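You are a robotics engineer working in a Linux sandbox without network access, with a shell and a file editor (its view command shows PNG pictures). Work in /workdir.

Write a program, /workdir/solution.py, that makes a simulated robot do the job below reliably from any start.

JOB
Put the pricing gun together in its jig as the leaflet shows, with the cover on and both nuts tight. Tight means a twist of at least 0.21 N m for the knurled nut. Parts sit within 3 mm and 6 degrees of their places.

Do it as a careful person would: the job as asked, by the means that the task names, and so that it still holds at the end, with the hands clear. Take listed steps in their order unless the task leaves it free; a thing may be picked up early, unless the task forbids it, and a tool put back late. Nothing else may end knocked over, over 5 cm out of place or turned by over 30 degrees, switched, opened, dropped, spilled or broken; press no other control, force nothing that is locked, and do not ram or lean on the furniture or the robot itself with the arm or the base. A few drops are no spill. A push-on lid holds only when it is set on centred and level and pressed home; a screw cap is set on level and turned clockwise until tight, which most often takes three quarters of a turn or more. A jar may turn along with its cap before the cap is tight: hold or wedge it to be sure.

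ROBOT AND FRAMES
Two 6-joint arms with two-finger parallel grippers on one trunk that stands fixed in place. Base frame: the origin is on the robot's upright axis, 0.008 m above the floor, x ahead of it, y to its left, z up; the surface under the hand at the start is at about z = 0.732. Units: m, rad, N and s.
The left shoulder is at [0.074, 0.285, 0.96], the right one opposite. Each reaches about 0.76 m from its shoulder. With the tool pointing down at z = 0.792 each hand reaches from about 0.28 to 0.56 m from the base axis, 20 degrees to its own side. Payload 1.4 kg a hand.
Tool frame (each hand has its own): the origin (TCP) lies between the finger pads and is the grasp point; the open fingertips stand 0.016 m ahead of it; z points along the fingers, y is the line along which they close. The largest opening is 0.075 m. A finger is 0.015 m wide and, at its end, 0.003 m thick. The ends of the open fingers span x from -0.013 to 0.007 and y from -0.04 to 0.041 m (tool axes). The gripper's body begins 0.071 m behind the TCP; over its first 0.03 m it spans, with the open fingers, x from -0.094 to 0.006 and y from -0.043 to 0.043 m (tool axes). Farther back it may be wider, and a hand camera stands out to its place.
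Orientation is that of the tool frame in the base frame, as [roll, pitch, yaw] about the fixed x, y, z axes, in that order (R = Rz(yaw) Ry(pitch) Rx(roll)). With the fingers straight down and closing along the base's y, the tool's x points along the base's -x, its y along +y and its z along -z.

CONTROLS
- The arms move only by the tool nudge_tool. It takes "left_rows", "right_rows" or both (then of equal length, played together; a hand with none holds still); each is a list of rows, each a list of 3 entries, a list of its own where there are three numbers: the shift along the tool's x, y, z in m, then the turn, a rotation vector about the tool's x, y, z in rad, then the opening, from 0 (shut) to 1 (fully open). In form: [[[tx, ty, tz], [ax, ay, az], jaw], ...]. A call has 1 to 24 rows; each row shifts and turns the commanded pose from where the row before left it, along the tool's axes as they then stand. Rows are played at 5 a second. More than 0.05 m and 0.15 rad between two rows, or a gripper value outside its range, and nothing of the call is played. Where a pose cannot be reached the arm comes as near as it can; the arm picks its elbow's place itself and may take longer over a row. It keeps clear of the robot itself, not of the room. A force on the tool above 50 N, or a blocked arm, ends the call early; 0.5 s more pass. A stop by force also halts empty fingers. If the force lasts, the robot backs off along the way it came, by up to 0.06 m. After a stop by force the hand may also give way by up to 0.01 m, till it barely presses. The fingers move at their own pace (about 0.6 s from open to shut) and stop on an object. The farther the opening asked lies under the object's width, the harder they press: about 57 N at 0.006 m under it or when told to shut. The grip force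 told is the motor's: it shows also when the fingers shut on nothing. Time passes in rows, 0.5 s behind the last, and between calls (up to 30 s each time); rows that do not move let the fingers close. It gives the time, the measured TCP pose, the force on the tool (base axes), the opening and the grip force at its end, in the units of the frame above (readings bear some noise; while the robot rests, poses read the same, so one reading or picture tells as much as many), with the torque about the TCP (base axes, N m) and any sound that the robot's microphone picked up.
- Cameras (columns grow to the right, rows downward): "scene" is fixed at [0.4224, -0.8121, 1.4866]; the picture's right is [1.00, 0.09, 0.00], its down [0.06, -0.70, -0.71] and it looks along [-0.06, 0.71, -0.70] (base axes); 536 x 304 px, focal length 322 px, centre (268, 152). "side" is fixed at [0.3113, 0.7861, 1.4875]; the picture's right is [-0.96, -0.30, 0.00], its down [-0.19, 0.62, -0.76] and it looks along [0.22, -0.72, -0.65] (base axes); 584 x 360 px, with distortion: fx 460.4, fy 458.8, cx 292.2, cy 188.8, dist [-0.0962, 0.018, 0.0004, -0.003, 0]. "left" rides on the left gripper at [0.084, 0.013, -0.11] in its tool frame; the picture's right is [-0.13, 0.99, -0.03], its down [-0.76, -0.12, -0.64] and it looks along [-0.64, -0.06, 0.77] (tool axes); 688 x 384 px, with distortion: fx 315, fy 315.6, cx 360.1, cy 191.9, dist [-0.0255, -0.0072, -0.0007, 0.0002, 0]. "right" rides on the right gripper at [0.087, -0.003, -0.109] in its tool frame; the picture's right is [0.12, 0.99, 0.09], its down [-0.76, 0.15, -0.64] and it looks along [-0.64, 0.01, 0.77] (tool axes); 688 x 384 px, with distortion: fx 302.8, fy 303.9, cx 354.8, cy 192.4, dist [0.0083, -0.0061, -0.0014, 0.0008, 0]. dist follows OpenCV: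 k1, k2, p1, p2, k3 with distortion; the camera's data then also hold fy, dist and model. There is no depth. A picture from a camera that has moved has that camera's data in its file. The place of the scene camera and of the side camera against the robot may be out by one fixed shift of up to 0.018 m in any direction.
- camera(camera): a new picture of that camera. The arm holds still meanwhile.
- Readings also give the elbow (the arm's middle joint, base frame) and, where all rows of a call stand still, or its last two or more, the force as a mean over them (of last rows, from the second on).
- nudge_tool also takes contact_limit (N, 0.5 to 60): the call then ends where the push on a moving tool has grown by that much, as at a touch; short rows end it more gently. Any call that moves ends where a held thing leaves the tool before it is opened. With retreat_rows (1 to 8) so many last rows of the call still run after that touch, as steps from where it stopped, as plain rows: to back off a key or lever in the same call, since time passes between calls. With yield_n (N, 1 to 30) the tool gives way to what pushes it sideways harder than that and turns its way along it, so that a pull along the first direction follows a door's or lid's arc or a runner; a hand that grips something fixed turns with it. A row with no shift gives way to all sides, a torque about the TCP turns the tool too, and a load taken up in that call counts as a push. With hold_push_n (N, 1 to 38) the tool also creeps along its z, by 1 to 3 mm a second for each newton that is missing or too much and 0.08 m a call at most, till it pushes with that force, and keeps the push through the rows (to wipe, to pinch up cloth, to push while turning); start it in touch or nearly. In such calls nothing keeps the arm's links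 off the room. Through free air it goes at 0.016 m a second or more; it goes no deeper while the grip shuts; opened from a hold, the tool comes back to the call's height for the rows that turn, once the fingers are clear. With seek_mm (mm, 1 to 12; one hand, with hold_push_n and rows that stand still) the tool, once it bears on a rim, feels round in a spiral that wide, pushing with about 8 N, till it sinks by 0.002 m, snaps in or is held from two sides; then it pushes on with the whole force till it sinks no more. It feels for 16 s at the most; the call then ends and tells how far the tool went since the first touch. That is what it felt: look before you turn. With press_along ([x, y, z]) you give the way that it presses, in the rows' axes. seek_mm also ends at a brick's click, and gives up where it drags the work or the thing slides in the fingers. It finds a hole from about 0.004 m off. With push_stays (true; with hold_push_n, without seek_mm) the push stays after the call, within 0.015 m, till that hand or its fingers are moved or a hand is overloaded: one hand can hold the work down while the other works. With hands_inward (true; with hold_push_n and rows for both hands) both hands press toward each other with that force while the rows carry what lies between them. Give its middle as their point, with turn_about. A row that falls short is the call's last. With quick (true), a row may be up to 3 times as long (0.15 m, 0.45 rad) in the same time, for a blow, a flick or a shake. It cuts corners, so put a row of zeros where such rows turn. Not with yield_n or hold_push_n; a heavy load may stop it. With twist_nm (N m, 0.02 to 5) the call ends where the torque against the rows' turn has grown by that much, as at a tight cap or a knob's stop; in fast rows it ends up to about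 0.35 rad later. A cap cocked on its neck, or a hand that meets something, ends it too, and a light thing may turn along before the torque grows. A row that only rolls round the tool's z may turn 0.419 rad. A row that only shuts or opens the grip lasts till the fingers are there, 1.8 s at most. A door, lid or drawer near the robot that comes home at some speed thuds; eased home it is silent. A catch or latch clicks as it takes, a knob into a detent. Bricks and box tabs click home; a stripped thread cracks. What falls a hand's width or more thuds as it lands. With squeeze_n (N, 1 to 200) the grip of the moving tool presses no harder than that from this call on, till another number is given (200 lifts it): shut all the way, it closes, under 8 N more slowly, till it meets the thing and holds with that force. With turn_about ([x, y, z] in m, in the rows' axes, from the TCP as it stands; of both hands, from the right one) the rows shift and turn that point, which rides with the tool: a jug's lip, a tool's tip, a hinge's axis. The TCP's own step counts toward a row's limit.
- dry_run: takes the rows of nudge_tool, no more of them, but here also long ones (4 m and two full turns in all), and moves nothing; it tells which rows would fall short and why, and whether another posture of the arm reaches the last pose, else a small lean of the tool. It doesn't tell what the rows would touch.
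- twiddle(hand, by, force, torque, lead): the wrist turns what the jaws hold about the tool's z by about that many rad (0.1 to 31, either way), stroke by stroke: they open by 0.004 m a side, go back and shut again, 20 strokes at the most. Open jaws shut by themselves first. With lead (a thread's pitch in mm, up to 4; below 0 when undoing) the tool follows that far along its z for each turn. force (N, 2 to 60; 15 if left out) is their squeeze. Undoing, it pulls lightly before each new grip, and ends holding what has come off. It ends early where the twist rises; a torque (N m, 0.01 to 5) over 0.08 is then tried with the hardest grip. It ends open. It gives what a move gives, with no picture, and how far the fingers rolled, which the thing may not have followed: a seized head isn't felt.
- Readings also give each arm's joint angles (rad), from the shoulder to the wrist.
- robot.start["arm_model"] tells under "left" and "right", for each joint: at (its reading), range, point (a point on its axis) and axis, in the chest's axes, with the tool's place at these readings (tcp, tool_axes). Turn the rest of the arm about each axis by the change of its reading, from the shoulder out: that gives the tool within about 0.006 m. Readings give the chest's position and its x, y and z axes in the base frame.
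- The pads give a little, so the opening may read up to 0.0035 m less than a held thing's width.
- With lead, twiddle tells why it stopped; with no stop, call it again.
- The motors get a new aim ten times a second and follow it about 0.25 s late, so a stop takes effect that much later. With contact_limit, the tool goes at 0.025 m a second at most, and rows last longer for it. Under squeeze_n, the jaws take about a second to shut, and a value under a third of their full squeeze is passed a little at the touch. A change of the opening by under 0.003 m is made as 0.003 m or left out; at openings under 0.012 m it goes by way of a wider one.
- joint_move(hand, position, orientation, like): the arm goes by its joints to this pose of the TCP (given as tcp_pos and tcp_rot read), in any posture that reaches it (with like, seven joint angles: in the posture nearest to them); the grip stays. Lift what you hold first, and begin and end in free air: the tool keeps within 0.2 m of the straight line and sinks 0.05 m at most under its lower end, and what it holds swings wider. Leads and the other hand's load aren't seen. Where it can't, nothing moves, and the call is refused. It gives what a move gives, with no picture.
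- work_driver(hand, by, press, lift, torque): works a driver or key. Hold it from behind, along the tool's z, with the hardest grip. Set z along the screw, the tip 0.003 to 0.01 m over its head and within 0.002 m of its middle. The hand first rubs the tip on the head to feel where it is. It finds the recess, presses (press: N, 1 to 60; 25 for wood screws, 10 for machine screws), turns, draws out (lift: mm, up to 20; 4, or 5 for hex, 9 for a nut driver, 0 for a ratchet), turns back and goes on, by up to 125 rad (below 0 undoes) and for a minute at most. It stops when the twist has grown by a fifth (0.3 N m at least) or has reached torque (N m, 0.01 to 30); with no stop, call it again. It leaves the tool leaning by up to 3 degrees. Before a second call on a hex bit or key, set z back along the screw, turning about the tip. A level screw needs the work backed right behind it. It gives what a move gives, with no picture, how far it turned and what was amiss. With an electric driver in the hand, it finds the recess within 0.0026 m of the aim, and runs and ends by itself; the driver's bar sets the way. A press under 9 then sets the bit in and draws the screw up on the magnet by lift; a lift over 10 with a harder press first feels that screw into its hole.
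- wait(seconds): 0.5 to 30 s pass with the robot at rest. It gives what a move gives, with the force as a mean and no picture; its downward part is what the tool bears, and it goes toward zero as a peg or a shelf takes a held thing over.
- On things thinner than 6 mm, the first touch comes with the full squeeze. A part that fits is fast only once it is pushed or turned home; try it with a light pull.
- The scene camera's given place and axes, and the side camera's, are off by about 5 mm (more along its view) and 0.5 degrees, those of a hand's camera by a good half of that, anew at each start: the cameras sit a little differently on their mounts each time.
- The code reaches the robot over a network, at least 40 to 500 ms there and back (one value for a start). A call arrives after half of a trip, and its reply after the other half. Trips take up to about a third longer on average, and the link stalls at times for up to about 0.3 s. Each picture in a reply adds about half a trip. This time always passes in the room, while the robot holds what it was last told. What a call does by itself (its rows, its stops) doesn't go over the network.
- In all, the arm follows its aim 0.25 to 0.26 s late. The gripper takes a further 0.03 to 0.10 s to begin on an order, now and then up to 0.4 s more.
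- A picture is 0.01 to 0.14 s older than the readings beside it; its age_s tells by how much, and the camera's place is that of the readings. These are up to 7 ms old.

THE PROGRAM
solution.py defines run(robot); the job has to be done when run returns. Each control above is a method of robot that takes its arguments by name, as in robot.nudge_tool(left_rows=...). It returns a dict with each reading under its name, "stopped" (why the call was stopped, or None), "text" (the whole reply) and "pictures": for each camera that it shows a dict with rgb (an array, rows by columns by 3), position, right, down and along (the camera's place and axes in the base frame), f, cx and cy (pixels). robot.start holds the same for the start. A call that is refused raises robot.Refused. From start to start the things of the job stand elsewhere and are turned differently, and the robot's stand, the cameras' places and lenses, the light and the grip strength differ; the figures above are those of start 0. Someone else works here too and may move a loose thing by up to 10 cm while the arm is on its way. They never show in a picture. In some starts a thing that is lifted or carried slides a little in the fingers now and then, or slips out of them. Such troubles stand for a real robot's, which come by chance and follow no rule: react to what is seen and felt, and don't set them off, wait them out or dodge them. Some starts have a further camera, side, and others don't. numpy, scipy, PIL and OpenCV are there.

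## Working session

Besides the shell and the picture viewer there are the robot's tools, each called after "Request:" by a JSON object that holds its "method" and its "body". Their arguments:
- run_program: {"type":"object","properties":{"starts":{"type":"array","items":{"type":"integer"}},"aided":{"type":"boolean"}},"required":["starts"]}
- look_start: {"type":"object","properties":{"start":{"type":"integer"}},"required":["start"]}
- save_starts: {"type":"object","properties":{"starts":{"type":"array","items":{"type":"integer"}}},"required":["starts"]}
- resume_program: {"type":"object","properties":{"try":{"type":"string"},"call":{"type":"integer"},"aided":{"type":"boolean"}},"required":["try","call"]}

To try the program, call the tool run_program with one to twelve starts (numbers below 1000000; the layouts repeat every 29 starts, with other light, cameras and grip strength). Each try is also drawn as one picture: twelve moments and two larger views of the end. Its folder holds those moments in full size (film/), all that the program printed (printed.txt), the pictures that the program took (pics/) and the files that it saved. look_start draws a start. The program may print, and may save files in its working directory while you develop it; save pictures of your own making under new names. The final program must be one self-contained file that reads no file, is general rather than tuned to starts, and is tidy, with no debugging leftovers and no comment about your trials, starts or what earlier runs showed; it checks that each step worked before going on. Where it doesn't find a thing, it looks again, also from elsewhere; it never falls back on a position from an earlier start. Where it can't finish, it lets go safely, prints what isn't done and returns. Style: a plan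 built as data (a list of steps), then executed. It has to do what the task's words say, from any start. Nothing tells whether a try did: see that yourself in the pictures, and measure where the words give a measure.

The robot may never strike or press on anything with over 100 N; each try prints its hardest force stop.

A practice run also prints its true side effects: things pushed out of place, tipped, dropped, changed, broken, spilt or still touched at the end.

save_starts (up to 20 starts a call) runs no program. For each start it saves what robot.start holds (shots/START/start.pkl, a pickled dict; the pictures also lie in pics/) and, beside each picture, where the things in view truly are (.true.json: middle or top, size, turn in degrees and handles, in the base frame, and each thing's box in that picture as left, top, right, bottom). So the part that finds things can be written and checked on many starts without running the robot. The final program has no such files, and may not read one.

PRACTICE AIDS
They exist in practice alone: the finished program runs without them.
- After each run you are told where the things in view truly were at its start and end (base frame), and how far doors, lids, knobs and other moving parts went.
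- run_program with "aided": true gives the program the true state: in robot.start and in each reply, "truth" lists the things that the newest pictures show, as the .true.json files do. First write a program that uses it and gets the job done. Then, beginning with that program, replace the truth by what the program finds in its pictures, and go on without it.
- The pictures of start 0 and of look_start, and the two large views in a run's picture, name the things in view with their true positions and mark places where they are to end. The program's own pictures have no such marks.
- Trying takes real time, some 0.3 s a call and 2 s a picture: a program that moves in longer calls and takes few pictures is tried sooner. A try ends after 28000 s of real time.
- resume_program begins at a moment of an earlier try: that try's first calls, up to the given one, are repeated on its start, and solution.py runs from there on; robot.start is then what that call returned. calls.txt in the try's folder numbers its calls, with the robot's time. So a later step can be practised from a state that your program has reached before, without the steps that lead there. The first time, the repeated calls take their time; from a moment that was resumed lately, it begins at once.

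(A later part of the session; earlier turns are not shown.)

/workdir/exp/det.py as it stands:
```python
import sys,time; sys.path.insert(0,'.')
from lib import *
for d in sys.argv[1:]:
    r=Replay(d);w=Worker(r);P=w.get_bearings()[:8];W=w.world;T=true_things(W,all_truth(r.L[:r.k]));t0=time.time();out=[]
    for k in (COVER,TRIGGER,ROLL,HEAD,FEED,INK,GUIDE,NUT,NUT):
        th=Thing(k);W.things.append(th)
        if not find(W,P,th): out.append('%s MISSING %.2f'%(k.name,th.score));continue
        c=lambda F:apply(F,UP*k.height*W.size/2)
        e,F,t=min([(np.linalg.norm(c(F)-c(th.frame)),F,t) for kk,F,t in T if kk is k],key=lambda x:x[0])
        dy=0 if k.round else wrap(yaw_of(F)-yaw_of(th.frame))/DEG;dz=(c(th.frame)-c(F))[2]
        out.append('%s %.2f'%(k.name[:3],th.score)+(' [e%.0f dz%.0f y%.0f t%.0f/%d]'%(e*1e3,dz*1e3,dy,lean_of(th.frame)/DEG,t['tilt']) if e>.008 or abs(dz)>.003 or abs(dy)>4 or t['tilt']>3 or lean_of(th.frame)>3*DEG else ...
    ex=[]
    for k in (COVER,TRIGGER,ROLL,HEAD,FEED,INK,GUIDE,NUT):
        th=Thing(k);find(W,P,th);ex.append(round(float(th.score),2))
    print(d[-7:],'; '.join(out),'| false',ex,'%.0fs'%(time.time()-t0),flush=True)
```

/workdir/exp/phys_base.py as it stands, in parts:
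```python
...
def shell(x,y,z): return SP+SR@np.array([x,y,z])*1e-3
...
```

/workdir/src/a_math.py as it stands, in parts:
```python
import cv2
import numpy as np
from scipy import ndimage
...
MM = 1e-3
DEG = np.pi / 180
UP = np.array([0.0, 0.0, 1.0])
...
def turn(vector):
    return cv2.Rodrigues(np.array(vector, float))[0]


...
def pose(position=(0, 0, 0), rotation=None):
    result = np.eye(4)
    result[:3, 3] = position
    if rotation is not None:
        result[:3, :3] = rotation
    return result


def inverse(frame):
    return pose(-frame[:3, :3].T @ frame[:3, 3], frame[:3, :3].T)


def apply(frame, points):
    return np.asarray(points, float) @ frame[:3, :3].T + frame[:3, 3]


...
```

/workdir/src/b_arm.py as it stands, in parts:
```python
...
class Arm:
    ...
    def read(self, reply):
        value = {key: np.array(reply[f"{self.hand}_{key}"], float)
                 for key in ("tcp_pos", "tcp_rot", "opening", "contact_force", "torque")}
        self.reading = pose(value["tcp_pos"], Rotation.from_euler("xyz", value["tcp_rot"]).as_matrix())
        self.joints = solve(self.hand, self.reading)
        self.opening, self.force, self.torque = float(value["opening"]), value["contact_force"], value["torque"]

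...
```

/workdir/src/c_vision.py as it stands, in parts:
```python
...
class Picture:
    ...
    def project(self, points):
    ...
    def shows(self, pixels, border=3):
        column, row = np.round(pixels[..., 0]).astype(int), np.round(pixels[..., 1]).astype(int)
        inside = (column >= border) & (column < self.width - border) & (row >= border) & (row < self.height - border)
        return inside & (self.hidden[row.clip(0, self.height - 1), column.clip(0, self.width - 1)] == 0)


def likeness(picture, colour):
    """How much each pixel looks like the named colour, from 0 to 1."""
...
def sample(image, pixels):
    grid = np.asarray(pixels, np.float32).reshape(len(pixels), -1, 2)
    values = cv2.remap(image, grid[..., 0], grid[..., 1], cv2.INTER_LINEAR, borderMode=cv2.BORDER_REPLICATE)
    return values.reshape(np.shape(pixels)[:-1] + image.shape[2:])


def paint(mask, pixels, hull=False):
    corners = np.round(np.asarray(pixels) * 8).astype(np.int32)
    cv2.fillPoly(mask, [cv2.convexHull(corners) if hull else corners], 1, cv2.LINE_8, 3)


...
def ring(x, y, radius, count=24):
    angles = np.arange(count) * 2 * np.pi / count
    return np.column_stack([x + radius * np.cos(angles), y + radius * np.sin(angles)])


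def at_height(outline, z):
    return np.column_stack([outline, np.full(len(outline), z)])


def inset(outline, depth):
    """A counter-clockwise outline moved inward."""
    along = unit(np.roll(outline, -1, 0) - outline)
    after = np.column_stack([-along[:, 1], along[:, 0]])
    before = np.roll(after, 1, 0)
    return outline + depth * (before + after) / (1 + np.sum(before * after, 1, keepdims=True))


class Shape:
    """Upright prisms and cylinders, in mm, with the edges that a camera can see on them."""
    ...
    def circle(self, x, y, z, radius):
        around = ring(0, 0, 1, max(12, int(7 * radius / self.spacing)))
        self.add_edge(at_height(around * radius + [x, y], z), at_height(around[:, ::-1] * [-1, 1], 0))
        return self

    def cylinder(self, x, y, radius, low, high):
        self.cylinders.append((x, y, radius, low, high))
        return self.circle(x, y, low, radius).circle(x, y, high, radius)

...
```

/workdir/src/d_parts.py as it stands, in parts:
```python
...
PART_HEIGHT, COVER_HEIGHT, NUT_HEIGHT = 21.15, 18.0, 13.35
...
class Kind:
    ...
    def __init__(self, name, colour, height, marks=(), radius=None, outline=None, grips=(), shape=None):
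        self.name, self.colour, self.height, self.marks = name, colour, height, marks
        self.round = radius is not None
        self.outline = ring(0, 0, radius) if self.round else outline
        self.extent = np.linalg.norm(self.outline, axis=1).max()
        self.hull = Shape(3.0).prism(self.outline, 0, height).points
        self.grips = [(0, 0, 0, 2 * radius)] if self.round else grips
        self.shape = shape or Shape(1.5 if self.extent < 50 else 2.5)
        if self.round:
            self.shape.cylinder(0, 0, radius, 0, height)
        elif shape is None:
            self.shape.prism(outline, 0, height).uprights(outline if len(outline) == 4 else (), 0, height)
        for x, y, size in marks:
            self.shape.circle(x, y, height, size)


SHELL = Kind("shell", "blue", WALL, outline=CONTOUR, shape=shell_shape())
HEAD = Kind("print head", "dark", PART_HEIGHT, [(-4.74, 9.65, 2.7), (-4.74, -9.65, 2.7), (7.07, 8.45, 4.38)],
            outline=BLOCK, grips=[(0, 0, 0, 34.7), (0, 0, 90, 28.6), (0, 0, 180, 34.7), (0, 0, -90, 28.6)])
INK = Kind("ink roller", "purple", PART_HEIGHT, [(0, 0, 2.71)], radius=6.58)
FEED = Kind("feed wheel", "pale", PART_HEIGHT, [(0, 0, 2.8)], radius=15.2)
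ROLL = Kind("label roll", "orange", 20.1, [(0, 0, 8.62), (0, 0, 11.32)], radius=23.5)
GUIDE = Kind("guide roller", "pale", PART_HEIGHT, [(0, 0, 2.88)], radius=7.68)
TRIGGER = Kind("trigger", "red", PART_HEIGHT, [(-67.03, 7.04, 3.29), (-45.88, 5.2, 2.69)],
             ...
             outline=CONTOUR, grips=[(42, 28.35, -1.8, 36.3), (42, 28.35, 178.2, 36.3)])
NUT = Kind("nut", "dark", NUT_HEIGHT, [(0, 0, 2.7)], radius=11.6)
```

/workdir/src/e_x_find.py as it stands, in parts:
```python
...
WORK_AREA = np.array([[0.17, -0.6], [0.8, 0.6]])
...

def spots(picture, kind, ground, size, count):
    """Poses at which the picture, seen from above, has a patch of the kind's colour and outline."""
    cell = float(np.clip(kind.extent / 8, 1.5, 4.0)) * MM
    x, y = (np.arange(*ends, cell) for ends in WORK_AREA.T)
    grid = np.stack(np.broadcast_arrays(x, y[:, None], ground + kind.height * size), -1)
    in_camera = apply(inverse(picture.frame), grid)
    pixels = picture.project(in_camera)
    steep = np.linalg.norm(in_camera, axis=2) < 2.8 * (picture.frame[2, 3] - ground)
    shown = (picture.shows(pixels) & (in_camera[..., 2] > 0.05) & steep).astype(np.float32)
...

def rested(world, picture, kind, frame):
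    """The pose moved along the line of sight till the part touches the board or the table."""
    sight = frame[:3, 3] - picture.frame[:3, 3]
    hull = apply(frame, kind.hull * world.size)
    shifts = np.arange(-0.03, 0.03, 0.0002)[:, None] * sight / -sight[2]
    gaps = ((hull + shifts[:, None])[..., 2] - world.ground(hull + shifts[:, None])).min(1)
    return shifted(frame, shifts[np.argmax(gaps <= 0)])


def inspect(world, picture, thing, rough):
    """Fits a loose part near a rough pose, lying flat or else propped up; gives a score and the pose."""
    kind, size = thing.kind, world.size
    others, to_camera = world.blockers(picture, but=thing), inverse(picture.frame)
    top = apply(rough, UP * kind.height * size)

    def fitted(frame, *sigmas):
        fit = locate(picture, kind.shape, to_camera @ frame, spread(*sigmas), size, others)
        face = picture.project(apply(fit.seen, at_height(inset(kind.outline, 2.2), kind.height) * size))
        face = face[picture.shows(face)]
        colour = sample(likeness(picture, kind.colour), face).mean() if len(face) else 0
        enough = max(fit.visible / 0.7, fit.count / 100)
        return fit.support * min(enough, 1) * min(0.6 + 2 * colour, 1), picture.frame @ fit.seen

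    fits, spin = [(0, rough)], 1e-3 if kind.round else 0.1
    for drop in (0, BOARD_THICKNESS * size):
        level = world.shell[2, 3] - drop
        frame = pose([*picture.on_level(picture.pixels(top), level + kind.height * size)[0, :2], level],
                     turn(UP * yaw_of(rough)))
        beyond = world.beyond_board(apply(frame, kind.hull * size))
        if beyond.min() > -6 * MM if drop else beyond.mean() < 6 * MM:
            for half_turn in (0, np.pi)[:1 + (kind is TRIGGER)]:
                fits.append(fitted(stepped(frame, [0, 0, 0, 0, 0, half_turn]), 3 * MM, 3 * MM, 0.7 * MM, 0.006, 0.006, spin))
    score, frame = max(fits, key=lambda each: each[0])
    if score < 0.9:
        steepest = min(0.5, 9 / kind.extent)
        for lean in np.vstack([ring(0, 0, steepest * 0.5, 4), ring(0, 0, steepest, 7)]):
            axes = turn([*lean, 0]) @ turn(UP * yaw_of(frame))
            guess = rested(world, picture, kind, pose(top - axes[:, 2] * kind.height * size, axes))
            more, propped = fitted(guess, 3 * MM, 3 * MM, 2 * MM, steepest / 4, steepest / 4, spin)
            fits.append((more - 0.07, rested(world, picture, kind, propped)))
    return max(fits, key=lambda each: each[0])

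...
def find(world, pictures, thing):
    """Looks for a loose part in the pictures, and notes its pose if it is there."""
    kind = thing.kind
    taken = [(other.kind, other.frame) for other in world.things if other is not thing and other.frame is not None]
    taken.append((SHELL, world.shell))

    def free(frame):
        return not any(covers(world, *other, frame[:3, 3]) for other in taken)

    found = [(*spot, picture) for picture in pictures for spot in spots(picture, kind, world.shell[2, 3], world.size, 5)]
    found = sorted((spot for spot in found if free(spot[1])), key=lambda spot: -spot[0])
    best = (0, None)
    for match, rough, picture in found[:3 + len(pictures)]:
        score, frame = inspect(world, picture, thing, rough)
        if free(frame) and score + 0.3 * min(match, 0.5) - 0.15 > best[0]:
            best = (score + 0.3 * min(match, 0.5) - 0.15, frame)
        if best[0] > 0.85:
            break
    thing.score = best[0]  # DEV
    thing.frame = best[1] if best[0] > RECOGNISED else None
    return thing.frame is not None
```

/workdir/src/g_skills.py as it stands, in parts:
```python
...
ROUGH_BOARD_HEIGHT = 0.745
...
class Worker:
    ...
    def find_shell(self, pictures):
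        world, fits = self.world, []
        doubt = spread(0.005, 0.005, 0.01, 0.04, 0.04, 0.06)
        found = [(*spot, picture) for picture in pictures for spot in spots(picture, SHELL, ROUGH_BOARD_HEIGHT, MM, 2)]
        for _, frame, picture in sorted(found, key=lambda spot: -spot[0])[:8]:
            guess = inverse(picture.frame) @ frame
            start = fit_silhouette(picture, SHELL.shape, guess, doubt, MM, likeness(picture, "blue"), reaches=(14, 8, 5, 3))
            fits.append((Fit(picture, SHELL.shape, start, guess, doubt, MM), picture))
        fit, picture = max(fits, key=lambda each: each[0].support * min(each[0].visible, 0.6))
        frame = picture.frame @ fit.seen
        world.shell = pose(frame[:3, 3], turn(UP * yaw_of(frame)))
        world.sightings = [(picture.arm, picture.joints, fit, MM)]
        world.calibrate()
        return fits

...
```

```bash
cd /workdir && export OMP_NUM_THREADS=1 OPENBLAS_NUM_THREADS=1 && python3 - <<'EOF'
s=open('src/d_parts.py').read()
s=s.replace('''        if self.round:
            self.shape.cylinder''','''        if shape is None and self.round:
            self.shape.cylinder''')
s=s.replace('[(0, 0, 2.7)], radius=11.6)','[(0, 0, 2.68)], radius=11.7,\n           shape=Shape(1.5).cylinder(0, 0, 8.7, 0, 4.3).cylinder(0, 0, 11.7, 4.3, NUT_HEIGHT))')
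s=s.replace('radius=23.5','radius=23.7').replace('radius=7.68','radius=7.56').replace('radius=6.58','radius=6.53').replace('(0, 0, 8.62), (0, 0, 11.32)','(0, 0, 8.66), (0, 0, 11.32)').replace('2.88','2.8')
open('src/d_parts.py','w').write(s)
s=open('src/e_x_find.py').read()
a=s.index('def spots');b=s.index('def rested')
s=s[:a]+'''def matches(picture, kind, grid, scale):
    """For each cell of a level grid: if it shows, how well the kind's colour and outline match there, and at what yaw."""
    in_camera = apply(inverse(picture.frame), grid)
    pixels = picture.project(in_camera)
    steep = np.linalg.norm(in_camera, axis=2) < 2.6 * (picture.frame[2, 3] - grid[..., 2]) + 0.08
    shown = (picture.shows(pixels) & (in_camera[..., 2] > 0.05) & steep).astype(np.float32)
    patches, reds = (sample(likeness(picture, colour), pixels) * shown for colour in (kind.colour, "red"))
    light = sample(picture.tones[0], pixels)
    half = int(1.1 * kind.extent * scale) + 5

    def stencil(outline):
        mask = np.zeros((2 * half + 1,) * 2, np.float32)
        paint(mask, outline @ turn(UP * yaw)[:2, :2].T * scale + half)
        return mask

    def mean(image, mask):
        return cv2.filter2D(image, -1, mask / mask.sum(), borderType=cv2.BORDER_CONSTANT)

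    best, best_yaw = np.zeros(shown.shape, np.float32), np.zeros(shown.shape)
    for yaw in np.arange(0, 360, 360 if kind.round else 12) * DEG:
        inner = stencil(kind.outline)
        outer = cv2.dilate(inner, np.ones((9, 9))) - cv2.dilate(inner, np.ones((3, 3)))
        hole = stencil(ring(*kind.marks[0]) * 0.7) * kind.round if kind.marks else 0
        face = mean(patches, inner - hole)
        match = face - mean(patches + 0.4 * (1 - shown), outer)
        if kind.round:
            match = np.minimum(match, 0.5) * (0.5 + 4 * (mean(light, inner - hole) - mean(light, hole))).clip(0.2, 1.5)
        if kind is HEAD:
            match = 0.5 * match + 2 * face * (mean(reds, stencil(ring(*kind.marks[2]))) - 3 * mean(reds, outer))
        best_yaw[match > best] = yaw
        best = np.maximum(best, match)
    return mean(shown, stencil(ring(0, 0, kind.extent))) ** 4, best, best_yaw


def spots(pictures, kind, ground, size):
    """Rough poses of the kind on which the pictures agree, the likeliest first, each with the picture to check it in."""
    cell = float(np.clip(kind.extent / 8, 1.5, 4.0)) * MM
    x, y = (np.arange(*ends, cell) for ends in WORK_AREA.T)
    grid = np.stack(np.broadcast_arrays(x, y[:, None], ground + kind.height * size), -1)
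    shown, match, yaw = map(np.array, zip(*(matches(picture, kind, grid, size / cell) for picture in pictures)))
    nearness = np.array([1 / np.linalg.norm(grid - picture.frame[:3, 3], axis=2) for picture in pictures])
    slack = int(0.009 / cell) + 1
    nearby = ndimage.maximum_filter(match, (1, 2 * slack + 1, 2 * slack + 1))
    weights = (shown + 0.3 * nearby) * nearness ** 2
    agreed = cv2.blur(np.sum(nearby * weights, 0) / (weights.sum(0) + 3), (slack, slack))
    while agreed.max() > 0.03:
        row, column = np.unravel_index(agreed.argmax(), agreed.shape)
        around = cv2.circle(np.zeros(agreed.shape), (int(column), int(row)), 2 * slack, 1, -1)
        best = np.unravel_index((match * (shown + 0.1) * nearness ** 2 * around).argmax(), match.shape)
        yield agreed[row, column], pose([*grid[best[1:]][:2], ground], turn(UP * yaw[best])), pictures[best[0]]
        agreed[around > 0] = 0
        cv2.circle(agreed, (int(best[2]), int(best[1])), slack + int(min(kind.extent + 6, 60) * size / cell), 0, -1)


'''+s[b:]
a=s.index('        face = picture.project(');b=s.index('    fits, spin')
s=s[:a]+'''        return resemblance(picture, kind, fit, size), picture.frame @ fit.seen

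'''+s[b:]
s=s.replace('def inspect(','''def resemblance(picture, kind, fit, size):
    """From 0 to 1: the edges agree, enough of them show, and the top is even and of the right colour."""
    face = at_height(inset(kind.outline, min(kind.extent / 3.3, 5)), kind.height)
    pixels = picture.project(apply(fit.seen, face * size))
    pixels = pixels[picture.shows(pixels)]
    if len(pixels) < 2:
        return 0.0
    colour, light = sample(likeness(picture, kind.colour), pixels).mean(), sample(picture.tones[0], pixels)
    score = fit.support * min(max(fit.visible / 0.7, fit.count / 100), 1) * min(0.7 + 2 * colour, 1)
    if kind.round:
        hole = picture.project(apply(fit.seen, at_height(ring(*kind.marks[0]) * 0.55, kind.height) * size))
        depth = light.mean() - np.percentile(sample(picture.tones[0], hole), 30)
        score *= np.clip(0.6 + 3 * depth, 0.5, 1) * np.clip(1.25 - 2.5 * light.std(), 0.6, 1)
    return score


def inspect(''').replace("if score < 0.9:","if score < 0.8:")
a=s.index('    found = [(*spot');b=s.index('    thing.score')
s=s[:a]+'''    best = (0, None)
    for match, rough, picture in islice((spot for spot in spots(pictures, kind, world.shell[2, 3], world.size)
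                                         if free(spot[1])), 5):
        bonus = 0.6 * min(match, 0.3) - 0.18
        if best[0] > 0.9 + bonus:
            break
        score, frame = inspect(world, picture, thing, rough)
        if free(frame) and score + bonus > best[0]:
            best = (score + bonus, frame)
'''+s[b:]
open('src/e_x_find.py','w').write(s)
s=open('src/a_math.py').read().replace("import cv2\n","from itertools import islice\n\nimport cv2\n",1);open('src/a_math.py','w').write(s)
s=open('src/g_skills.py').read()
s=s.replace('''        found = [(*spot, picture) for picture in pictures for spot in spots(picture, SHELL, ROUGH_BOARD_HEIGHT, MM, 2)]
        for _, frame, picture in sorted(found, key=lambda spot: -spot[0])[:8]:''','''        found = [spot for picture in pictures for spot in islice(spots([picture], SHELL, ROUGH_BOARD_HEIGHT, MM), 2)]
        for _, frame, picture in sorted(found, key=lambda spot: -spot[0])[:10]:''');open('src/g_skills.py','w').write(s)
EOF
(python3 exp/det.py runs/011_start1* > v/o1.txt 2>&1 & python3 exp/det.py runs/011_start[26]* > v/o2.txt 2>&1; wait); cat v/o1.txt v/o2.txt
```

```text
start11 cov 0.94 [e19 dz0 y1 t0/0]; tri 0.98 [e20 dz-1 y2 t1/0]; lab 0.84; pri 0.83 [e4 dz1 y1 t3/0]; fee 0.95; ink 0.99; gui 0.84; nut 0.86; nut 0.80 | false [0.12, 0.29, 0.81, 0.44, 0.46, 0.72, 0.35, 0.42] 39s
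start12 cov 0.95 [e5 dz4 y-0 t0/0]; tri 0.81 [e11 dz1 y1 t0/0]; lab 0.93; pri 0.85; fee 0.86; ink 0.98; gui 0.98; nut 0.96; nut 0.85 | false [0.19, 0.32, 0.46, 0.54, 0.53, 0.25, 0.42, 0.39] 42s
start14 cov 0.92; tri 0.90; lab 0.88 [e4 dz3 y0 t0/0]; pri 0.55 [e8 dz5 y-90 t21/0]; fee 0.81 [e2 dz-0 y0 t29/30]; ink 0.98; gui 0.93 [e2 dz2 y0 t20/0]; nut 0.93; nut 0.82 | false [0.21, 0.27, 0.37, 0.53, 0.41, 0.24, 0.42, 0.53] 41s
start16 cover MISSING 0.25; tri 0.88 [e205 dz4 y1 t5/0]; lab 0.72 [e201 dz-8 y0 t5/0]; pri 0.55 [e255 dz2 y45 t31/15]; fee 0.93 [e200 dz-6 y0 t13/0]; ink 0.92 [e218 dz-8 y0 t13/0]; gui 0.84 [e859 dz2 y0 t33/0]; nut 0.87 [e202 dz0 y0 t6/0]; nut 0.81 [e201 dz1 y0 t14/20] | false [0.26, 0.38, 0.56, 0.48, 0.34, 0.82, 0.79, 0.37] 47s
_start2 cov 0.87 [e9 dz-3 y1 t0/0]; tri 0.82; lab 0.85; pri 0.83; fee 0.80; ink 0.95; gui 0.93; nut 0.96; nut 0.79 | false [0.13, 0.45, 0.06, 0.44, 0.38, 0.09, 0.44, 0.44] 45s
start21 cov 0.98; tri 0.98 [e11 dz-1 y2 t1/0]; lab 0.89 [e4 dz-1 y0 t13/13]; pri 0.82; fee 0.88; ink 0.98; gui 1.00; nut 0.79; nut 0.78 | false [0.32, 0.34, 0.19, 0.41, 0.4, 0.0, 0.42, 0.37] 42s
start23 cov 0.96; tri 0.94 [e9 dz1 y1 t0/0]; lab 0.73 [e4 dz0 y0 t18/18]; pri 0.90; fee 0.87; ink 0.94; gui 0.93 [e5 dz1 y0 t4/0]; nut 0.95; nut 0.91 | false [0.65, 0.33, 0.49, 0.48, 0.45, 0.36, 0.43, 0.33] 40s
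start26 cov 0.97; tri 0.98; lab 0.70; pri 0.90; feed wheel MISSING 0.42; ink 0.99; gui 0.95; nut 0.94; nut 0.82 | false [0.27, 0.3, 0.18, 0.38, 0.42, 0.3, 0.51, 0.34] 41s
start27 cov 0.89; tri 0.93 [e14 dz0 y-0 t0/0]; lab 0.83; pri 0.81 [e4 dz-1 y-2 t13/13]; fee 0.87; ink 0.97; gui 0.93 [e6 dz1 y0 t24/0]; nut 0.94; nut 0.87 | false [0.32, 0.38, 0.33, 0.54, 0.57, 0.31, 0.41, 0.46] 42s
_start6 cov 0.91 [e5 dz4 y1 t1/0]; tri 0.97 [e8 dz1 y1 t0/0]; lab 0.77 [e9 dz0 y0 t19/19]; print head MISSING 0.50; fee 0.92; ink 0.95; gui 0.93 [e3 dz1 y0 t4/0]; nut 0.95; nut 0.80 [e2 dz2 y0 t4/0] | false [0.24, 0.32, 0.44, 0.5, 0.36, 0.43, 0.65, 0.42] 41s
```

```bash
cd /workdir && ls . src exp runs | head -120 && wc -l src/*.py && cat src/a_math.py src/b_arm.py
```

```text
.:
exp
lib.py
pics
runs
shots
solution.py
src
start0
tl.py
v

exp:
ba.py
ba_fing.py
ba_nut.py
ba_parts.py
ba_shell.py
ba_shell2.py
base.py
col.py
det.py
dev.py
jl.py
jl2.py
jl3.py
kfit.py
kin.py
kin0.py
ortho.py
p1.py
p2.py
phys_base.py
s1.py

runs:
002_start1
004_start0
005_start0
006_start4
007_start0
008_start0
009_start0
010_start0
010_start4
011_start11
011_start12
011_start14
011_start16
011_start2
011_start21
011_start23
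011_start26
011_start27
011_start6

src:
a_math.py
b_arm.py
c_vision.py
d_parts.py
e_world.py
e_x_find.py
g_skills.py
   80 src/a_math.py
  194 src/b_arm.py
  353 src/c_vision.py
   69 src/d_parts.py
  136 src/e_world.py
  143 src/e_x_find.py
   71 src/g_skills.py
 1046 total
from itertools import islice

import cv2
import numpy as np
from scipy import ndimage
from scipy.spatial.transform import Rotation

MM = 1e-3
DEG = np.pi / 180
UP = np.array([0.0, 0.0, 1.0])
HANDS = ("left", "right")


# ---------------------------------------------------------------- poses

def turn(vector):
    return cv2.Rodrigues(np.array(vector, float))[0]


def turn_vector(rotation):
    skew = (rotation - rotation.T)[[2, 0, 1], [1, 2, 0]] / 2
    sine, cosine = np.linalg.norm(skew), (np.trace(rotation) - 1) / 2
    if cosine < -0.99:
        return Rotation.from_matrix(rotation).as_rotvec()
    return skew * (np.arctan2(sine, cosine) / sine if sine > 1e-12 else 1.0)


def pose(position=(0, 0, 0), rotation=None):
    result = np.eye(4)
    result[:3, 3] = position
    if rotation is not None:
        result[:3, :3] = rotation
    return result


def inverse(frame):
    return pose(-frame[:3, :3].T @ frame[:3, 3], frame[:3, :3].T)


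def apply(frame, points):
    return np.asarray(points, float) @ frame[:3, :3].T + frame[:3, 3]


def shifted(frame, shift):
    return pose(frame[:3, 3] + shift, frame[:3, :3])


def stepped(frame, step):
    """The frame after a shift and a turn along its own axes."""
    return frame @ pose(step[:3], turn(step[3:]))


def step_between(start, end):
    relative = inverse(start) @ end
    return np.r_[relative[:3, 3], turn_vector(relative[:3, :3])]


def wrap(angle):
    return (angle + np.pi) % (2 * np.pi) - np.pi


def yaw_of(frame):
    return np.arctan2(frame[1, 0] - frame[0, 1], frame[0, 0] + frame[1, 1])


def lean_of(frame):
    return np.arccos(np.clip(frame[2, 2], -1, 1))


def unit(vectors):
    return vectors / np.maximum(np.linalg.norm(vectors, axis=-1, keepdims=True), 1e-12)


def cross2(a, b):
    return a[..., 0] * b[..., 1] - a[..., 1] * b[..., 0]


def spread(*sigmas):
    return np.diag(np.square(sigmas))


# ---------------------------------------------------------------- arms

ARM_BASES = {"left": np.array([0.06, 0.3, 0.96]), "right": np.array([0.06, -0.3, 0.96])}
LINKS = np.array([[0, 0, 0], [0.02, 0, 0], [0, 0, 0.264], [0.245, 0, 0.06], [0.074, 0, 0], [0, 0, 0]])
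AXES = np.array([[0, 0, 1], [0, 1, 0], [0, 1, 0], [0, 1, 0], [0, 0, -1], [1, 0, 0]], float)
FLANGE_TO_TOOL = pose([0.1663, 0, -0.044], [[0, 0, 1], [0, 1, 0], [-1, 0, 0]])
JOINT_RANGES = np.array([[-2.0, 2.0], [-1.53, 2.05], [-1.33, 1.48], [-1.53, 1.53], [-1.53, 1.53], [-2.05, 2.05]])
JOINT_LAG = np.array([0.0035, 0.004, 0.008, 0.007, 0.003, 0.003])
JOINT_PLAY = 0.2 * DEG
FULL_OPENING = 0.075
FINGERTIP = 0.0157
ROWS_PER_CALL = 24


def pointing(heading, tilt):
    """Tool axes for fingers that point down and lean by tilt toward the heading."""
    heading, tilt = np.broadcast_arrays(heading, tilt)
    ahead = np.stack([np.cos(heading), np.sin(heading), np.zeros(heading.shape)], -1)
    along = np.sin(tilt)[..., None] * ahead - np.cos(tilt)[..., None] * UP
    closing = np.cross(UP, ahead)
    return np.stack([np.cross(closing, along), closing, along], -1)


def chain(hand, joints):
    """The tool's pose, and a point on each joint's axis with that axis."""
    frame, points, axes = pose(ARM_BASES[hand]), [], []
    for link, axis, angle in zip(LINKS, AXES, joints):
        frame = frame @ pose(link, turn(axis * angle))
        points.append(frame[:3, 3])
        axes.append(frame[:3, :3] @ axis)
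    return frame @ FLANGE_TO_TOOL, np.array(points), np.array(axes)


def solve(hand, tools):
    """Joint angles for any number of tool poses; a pose that is too far off gets a straight elbow."""
    flange = tools @ inverse(FLANGE_TO_TOOL)
    x, y, z = np.moveaxis(flange[..., :3, 3] - ARM_BASES[hand], -1, 0)
    swing = np.arctan2(y, x)
    cosine, sine = np.cos(swing)[..., None], np.sin(swing)[..., None]
    outward = cosine * flange[..., 0, :3] + sine * flange[..., 1, :3]
    sideways = cosine * flange[..., 1, :3] - sine * flange[..., 0, :3]
    pitch = np.arctan2(-flange[..., 2, 0], outward[..., 0])
    out = np.hypot(x, y) - LINKS[1, 0] - LINKS[4, 0] * np.cos(pitch)
    up = z + LINKS[4, 0] * np.sin(pitch)
    upper, fore = np.linalg.norm(LINKS[2:4], axis=1)
    bend = np.arccos(np.clip((out ** 2 + up ** 2 - upper ** 2 - fore ** 2) / (2 * upper * fore), -1, 1))
    shoulder = np.arctan2(out, up) - np.arctan2(fore * np.sin(bend), upper + fore * np.cos(bend))
    elbow = bend - np.arctan2(LINKS[3, 0], LINKS[3, 2])
    return np.stack([swing, shoulder, elbow, pitch - shoulder - elbow, -np.arcsin(sideways[..., 0].clip(-1, 1)),
                     np.arctan2(-sideways[..., 2], sideways[..., 1])], -1)


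def leeway(joints):
    """How far the joints are from the ends of their ranges, with the elbow kept well bent."""
    room = np.minimum(joints - JOINT_RANGES[:, 0], JOINT_RANGES[:, 1] - joints).min(-1) - 0.06
    return np.minimum(room, (joints[..., 2] - JOINT_RANGES[2, 0] - 0.3) / 2)


class Arm:
    """One arm. Its readings are off by the errors, which the cameras find: six angles and a shift."""

    def __init__(self, hand, reply):
        self.hand = hand
        self.errors = np.zeros(9)
        self.read(reply)
        self.command, self.jaw = self.reading, self.opening
        self.mount = inverse(self.reading) @ Picture(reply["pictures"][hand]).frame
        self.held = self.hold = None

    def read(self, reply):
        value = {key: np.array(reply[f"{self.hand}_{key}"], float)
                 for key in ("tcp_pos", "tcp_rot", "opening", "contact_force", "torque")}
        self.reading = pose(value["tcp_pos"], Rotation.from_euler("xyz", value["tcp_rot"]).as_matrix())
        self.joints = solve(self.hand, self.reading)
        self.opening, self.force, self.torque = float(value["opening"]), value["contact_force"], value["torque"]

    def tool_at(self, joints):
        return shifted(chain(self.hand, joints + self.errors[:6])[0], self.errors[6:])

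    def joints_for(self, tools):
        return solve(self.hand, pose(-self.errors[6:]) @ tools) - self.errors[:6]

    @property
    def tool(self):
        return self.tool_at(self.joints)

    @property
    def aim(self):
        """Where the tool would be if it followed its command exactly."""
        return self.tool_at(solve(self.hand, self.command))

    def line(self, start, goal, pace=0.03):
        """Joint angles along a straight line, a row apart."""
        step = step_between(start, goal)
        count = int(max(np.linalg.norm(step[:3]) / pace, np.linalg.norm(step[3:]) / 0.13)) + 1
        return [self.joints_for(stepped(start, step * (i + 1) / count)) for i in range(count)]

    def sweep(self, start, goal):
        """Joint angles along a way that stays within reach and changes its height evenly."""
        first, last = self.joints_for(start), self.joints_for(goal)
        count = int(max(np.linalg.norm((goal - start)[:3, 3]) / 0.035, np.abs(last - first).max() / 0.13)) + 1
        way = []
        for share in np.arange(1, count + 1) / count:
            joints = first + share * (last - first)
            x, y, z = self.tool_at(joints)[:3, 3]
            lever = np.hypot(*([x, y] - ARM_BASES[self.hand][:2]))
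            joints[1] += (z - start[2, 3] - share * (goal - start)[2, 3]) / lever
            way.append(joints)
        return way

    def rows(self, way):
        """Rows for a list of joint angles, among which a plain number is a new opening and None a pause."""
        rows = []
        for entry in way:
            goal = chain(self.hand, entry)[0] if np.ndim(entry) else self.command
            self.jaw = entry if isinstance(entry, float) else self.jaw
            start, whole = self.command, step_between(self.command, goal)
            count = int(max(np.linalg.norm(whole[:3]) / 0.048, np.linalg.norm(whole[3:]) / 0.145)) + 1
            for i in range(count):
                here = stepped(start, whole * (i + 1) / count)
                step = step_between(self.command, here).round(8)
                rows.append([step[:3].tolist(), step[3:].tolist(), float(np.clip(self.jaw / FULL_OPENING, 0, 1))])
                self.command = here
        return rows


class Rig:
    """Both arms and the calls that move them."""

    def __init__(self, robot):
        self.robot = robot
        self.arms = [Arm(hand, robot.start) for hand in HANDS]

    def other(self, arm):
        return self.arms[arm is self.arms[0]]

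    def play(self, ways, **options):
        """Plays a way for each arm given; False if it was stopped or fell short."""
        rows = {arm: arm.rows(way) for arm, way in ways.items() if way}
        length = max(map(len, rows.values()), default=0)
        for own in rows.values():
            own += [[[0, 0, 0], [0, 0, 0], own[-1][2]]] * (length - len(own))
        for first in range(0, length, ROWS_PER_CALL):
            batch = {f"{arm.hand}_rows": own[first:first + ROWS_PER_CALL] for arm, own in rows.items()}
            reply = self.robot.nudge_tool(**batch, **options)
            for arm in self.arms:
                arm.read(reply)
            if reply.get("stopped") or "out of reach" in reply["text"]:
                for arm in rows:
                    arm.command = arm.reading
                return False
        return True

    def nudge(self, arm, goal, pace=0.012):
        """A short move in free air, with each joint's friction allowed for."""
        joints = arm.joints_for(goal)
        ahead = solve(arm.hand, arm.command) - arm.joints
        slack = ahead.clip(-JOINT_LAG, JOINT_LAG)
        moving = ((joints - arm.joints) / 0.002).clip(-1, 1)
        joints = joints + ahead + moving * JOINT_LAG - np.abs(moving) * slack
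        return self.play({arm: arm.line(arm.aim, arm.tool_at(joints), pace)})

    def settle(self, arm, goal, within):
        for _ in range(4):
            if np.linalg.norm((goal - arm.tool)[:3, 3]) < within:
                return True
            self.nudge(arm, goal)
        return False


def gripper_pieces(opening):
    """Convex pieces of the fingers and the gripper's body, in the tool's frame."""
    tip = [(6.7, -0.4, 15.7), (6.7, 2.5, 15.7), (-6.6, -0.4, 14.5), (-6.6, 2.5, 13.5)]
    middle = [(6.7, 0, -11.5), (6.7, 7.4, -11.5), (-27.7, 0.5, -11.5), (-27.7, 5, -11.5)]
    root = [(6.7, 23, -49), (6.7, 23, -66), (6.7, 0, -66), (-55, 1, -40), (-55, 15, -49), (-55, 0, -66)]
    body = [(x, y, z) for x, near in ((7, -56), (-94, -46)) for y in (-50, 50) for z in (near, -100)]
    fingers = [(np.array(piece) * MM + [0, opening / 2, 0]) * [1, side, 1]
               for side in (-1, 1) for piece in (tip + middle, middle + root)]
    return fingers + [np.array(body) * MM]


def open_fingers(hand):
    """The edges of the fully open fingers that their own camera sees."""
    shape = Shape(1.5)
    for side in (-1, 1):
        has_rack = (side == 1) == (hand == "left")
        end = -63.78 if has_rack else -55.67
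        paths = [[(-43.33, 1.29, -30), (-6.62, -0.38, 13.48), (6.72, -0.38, 15.7), (6.72, 2.44, 15.7),
                  (6.72, 7.36, -11.49), (6.72, 22.99, -48.99), (6.72, 22.99, end), (-3.28, 22.99, end)]]
        paths += [[(6.72, -14, -56.79), (6.72, -30, -56.79)]] * has_rack
        for corners in paths:
            shape.path((np.array(corners) + [0, 37.55, 0]) * [1, side, 1])
    return shape
```

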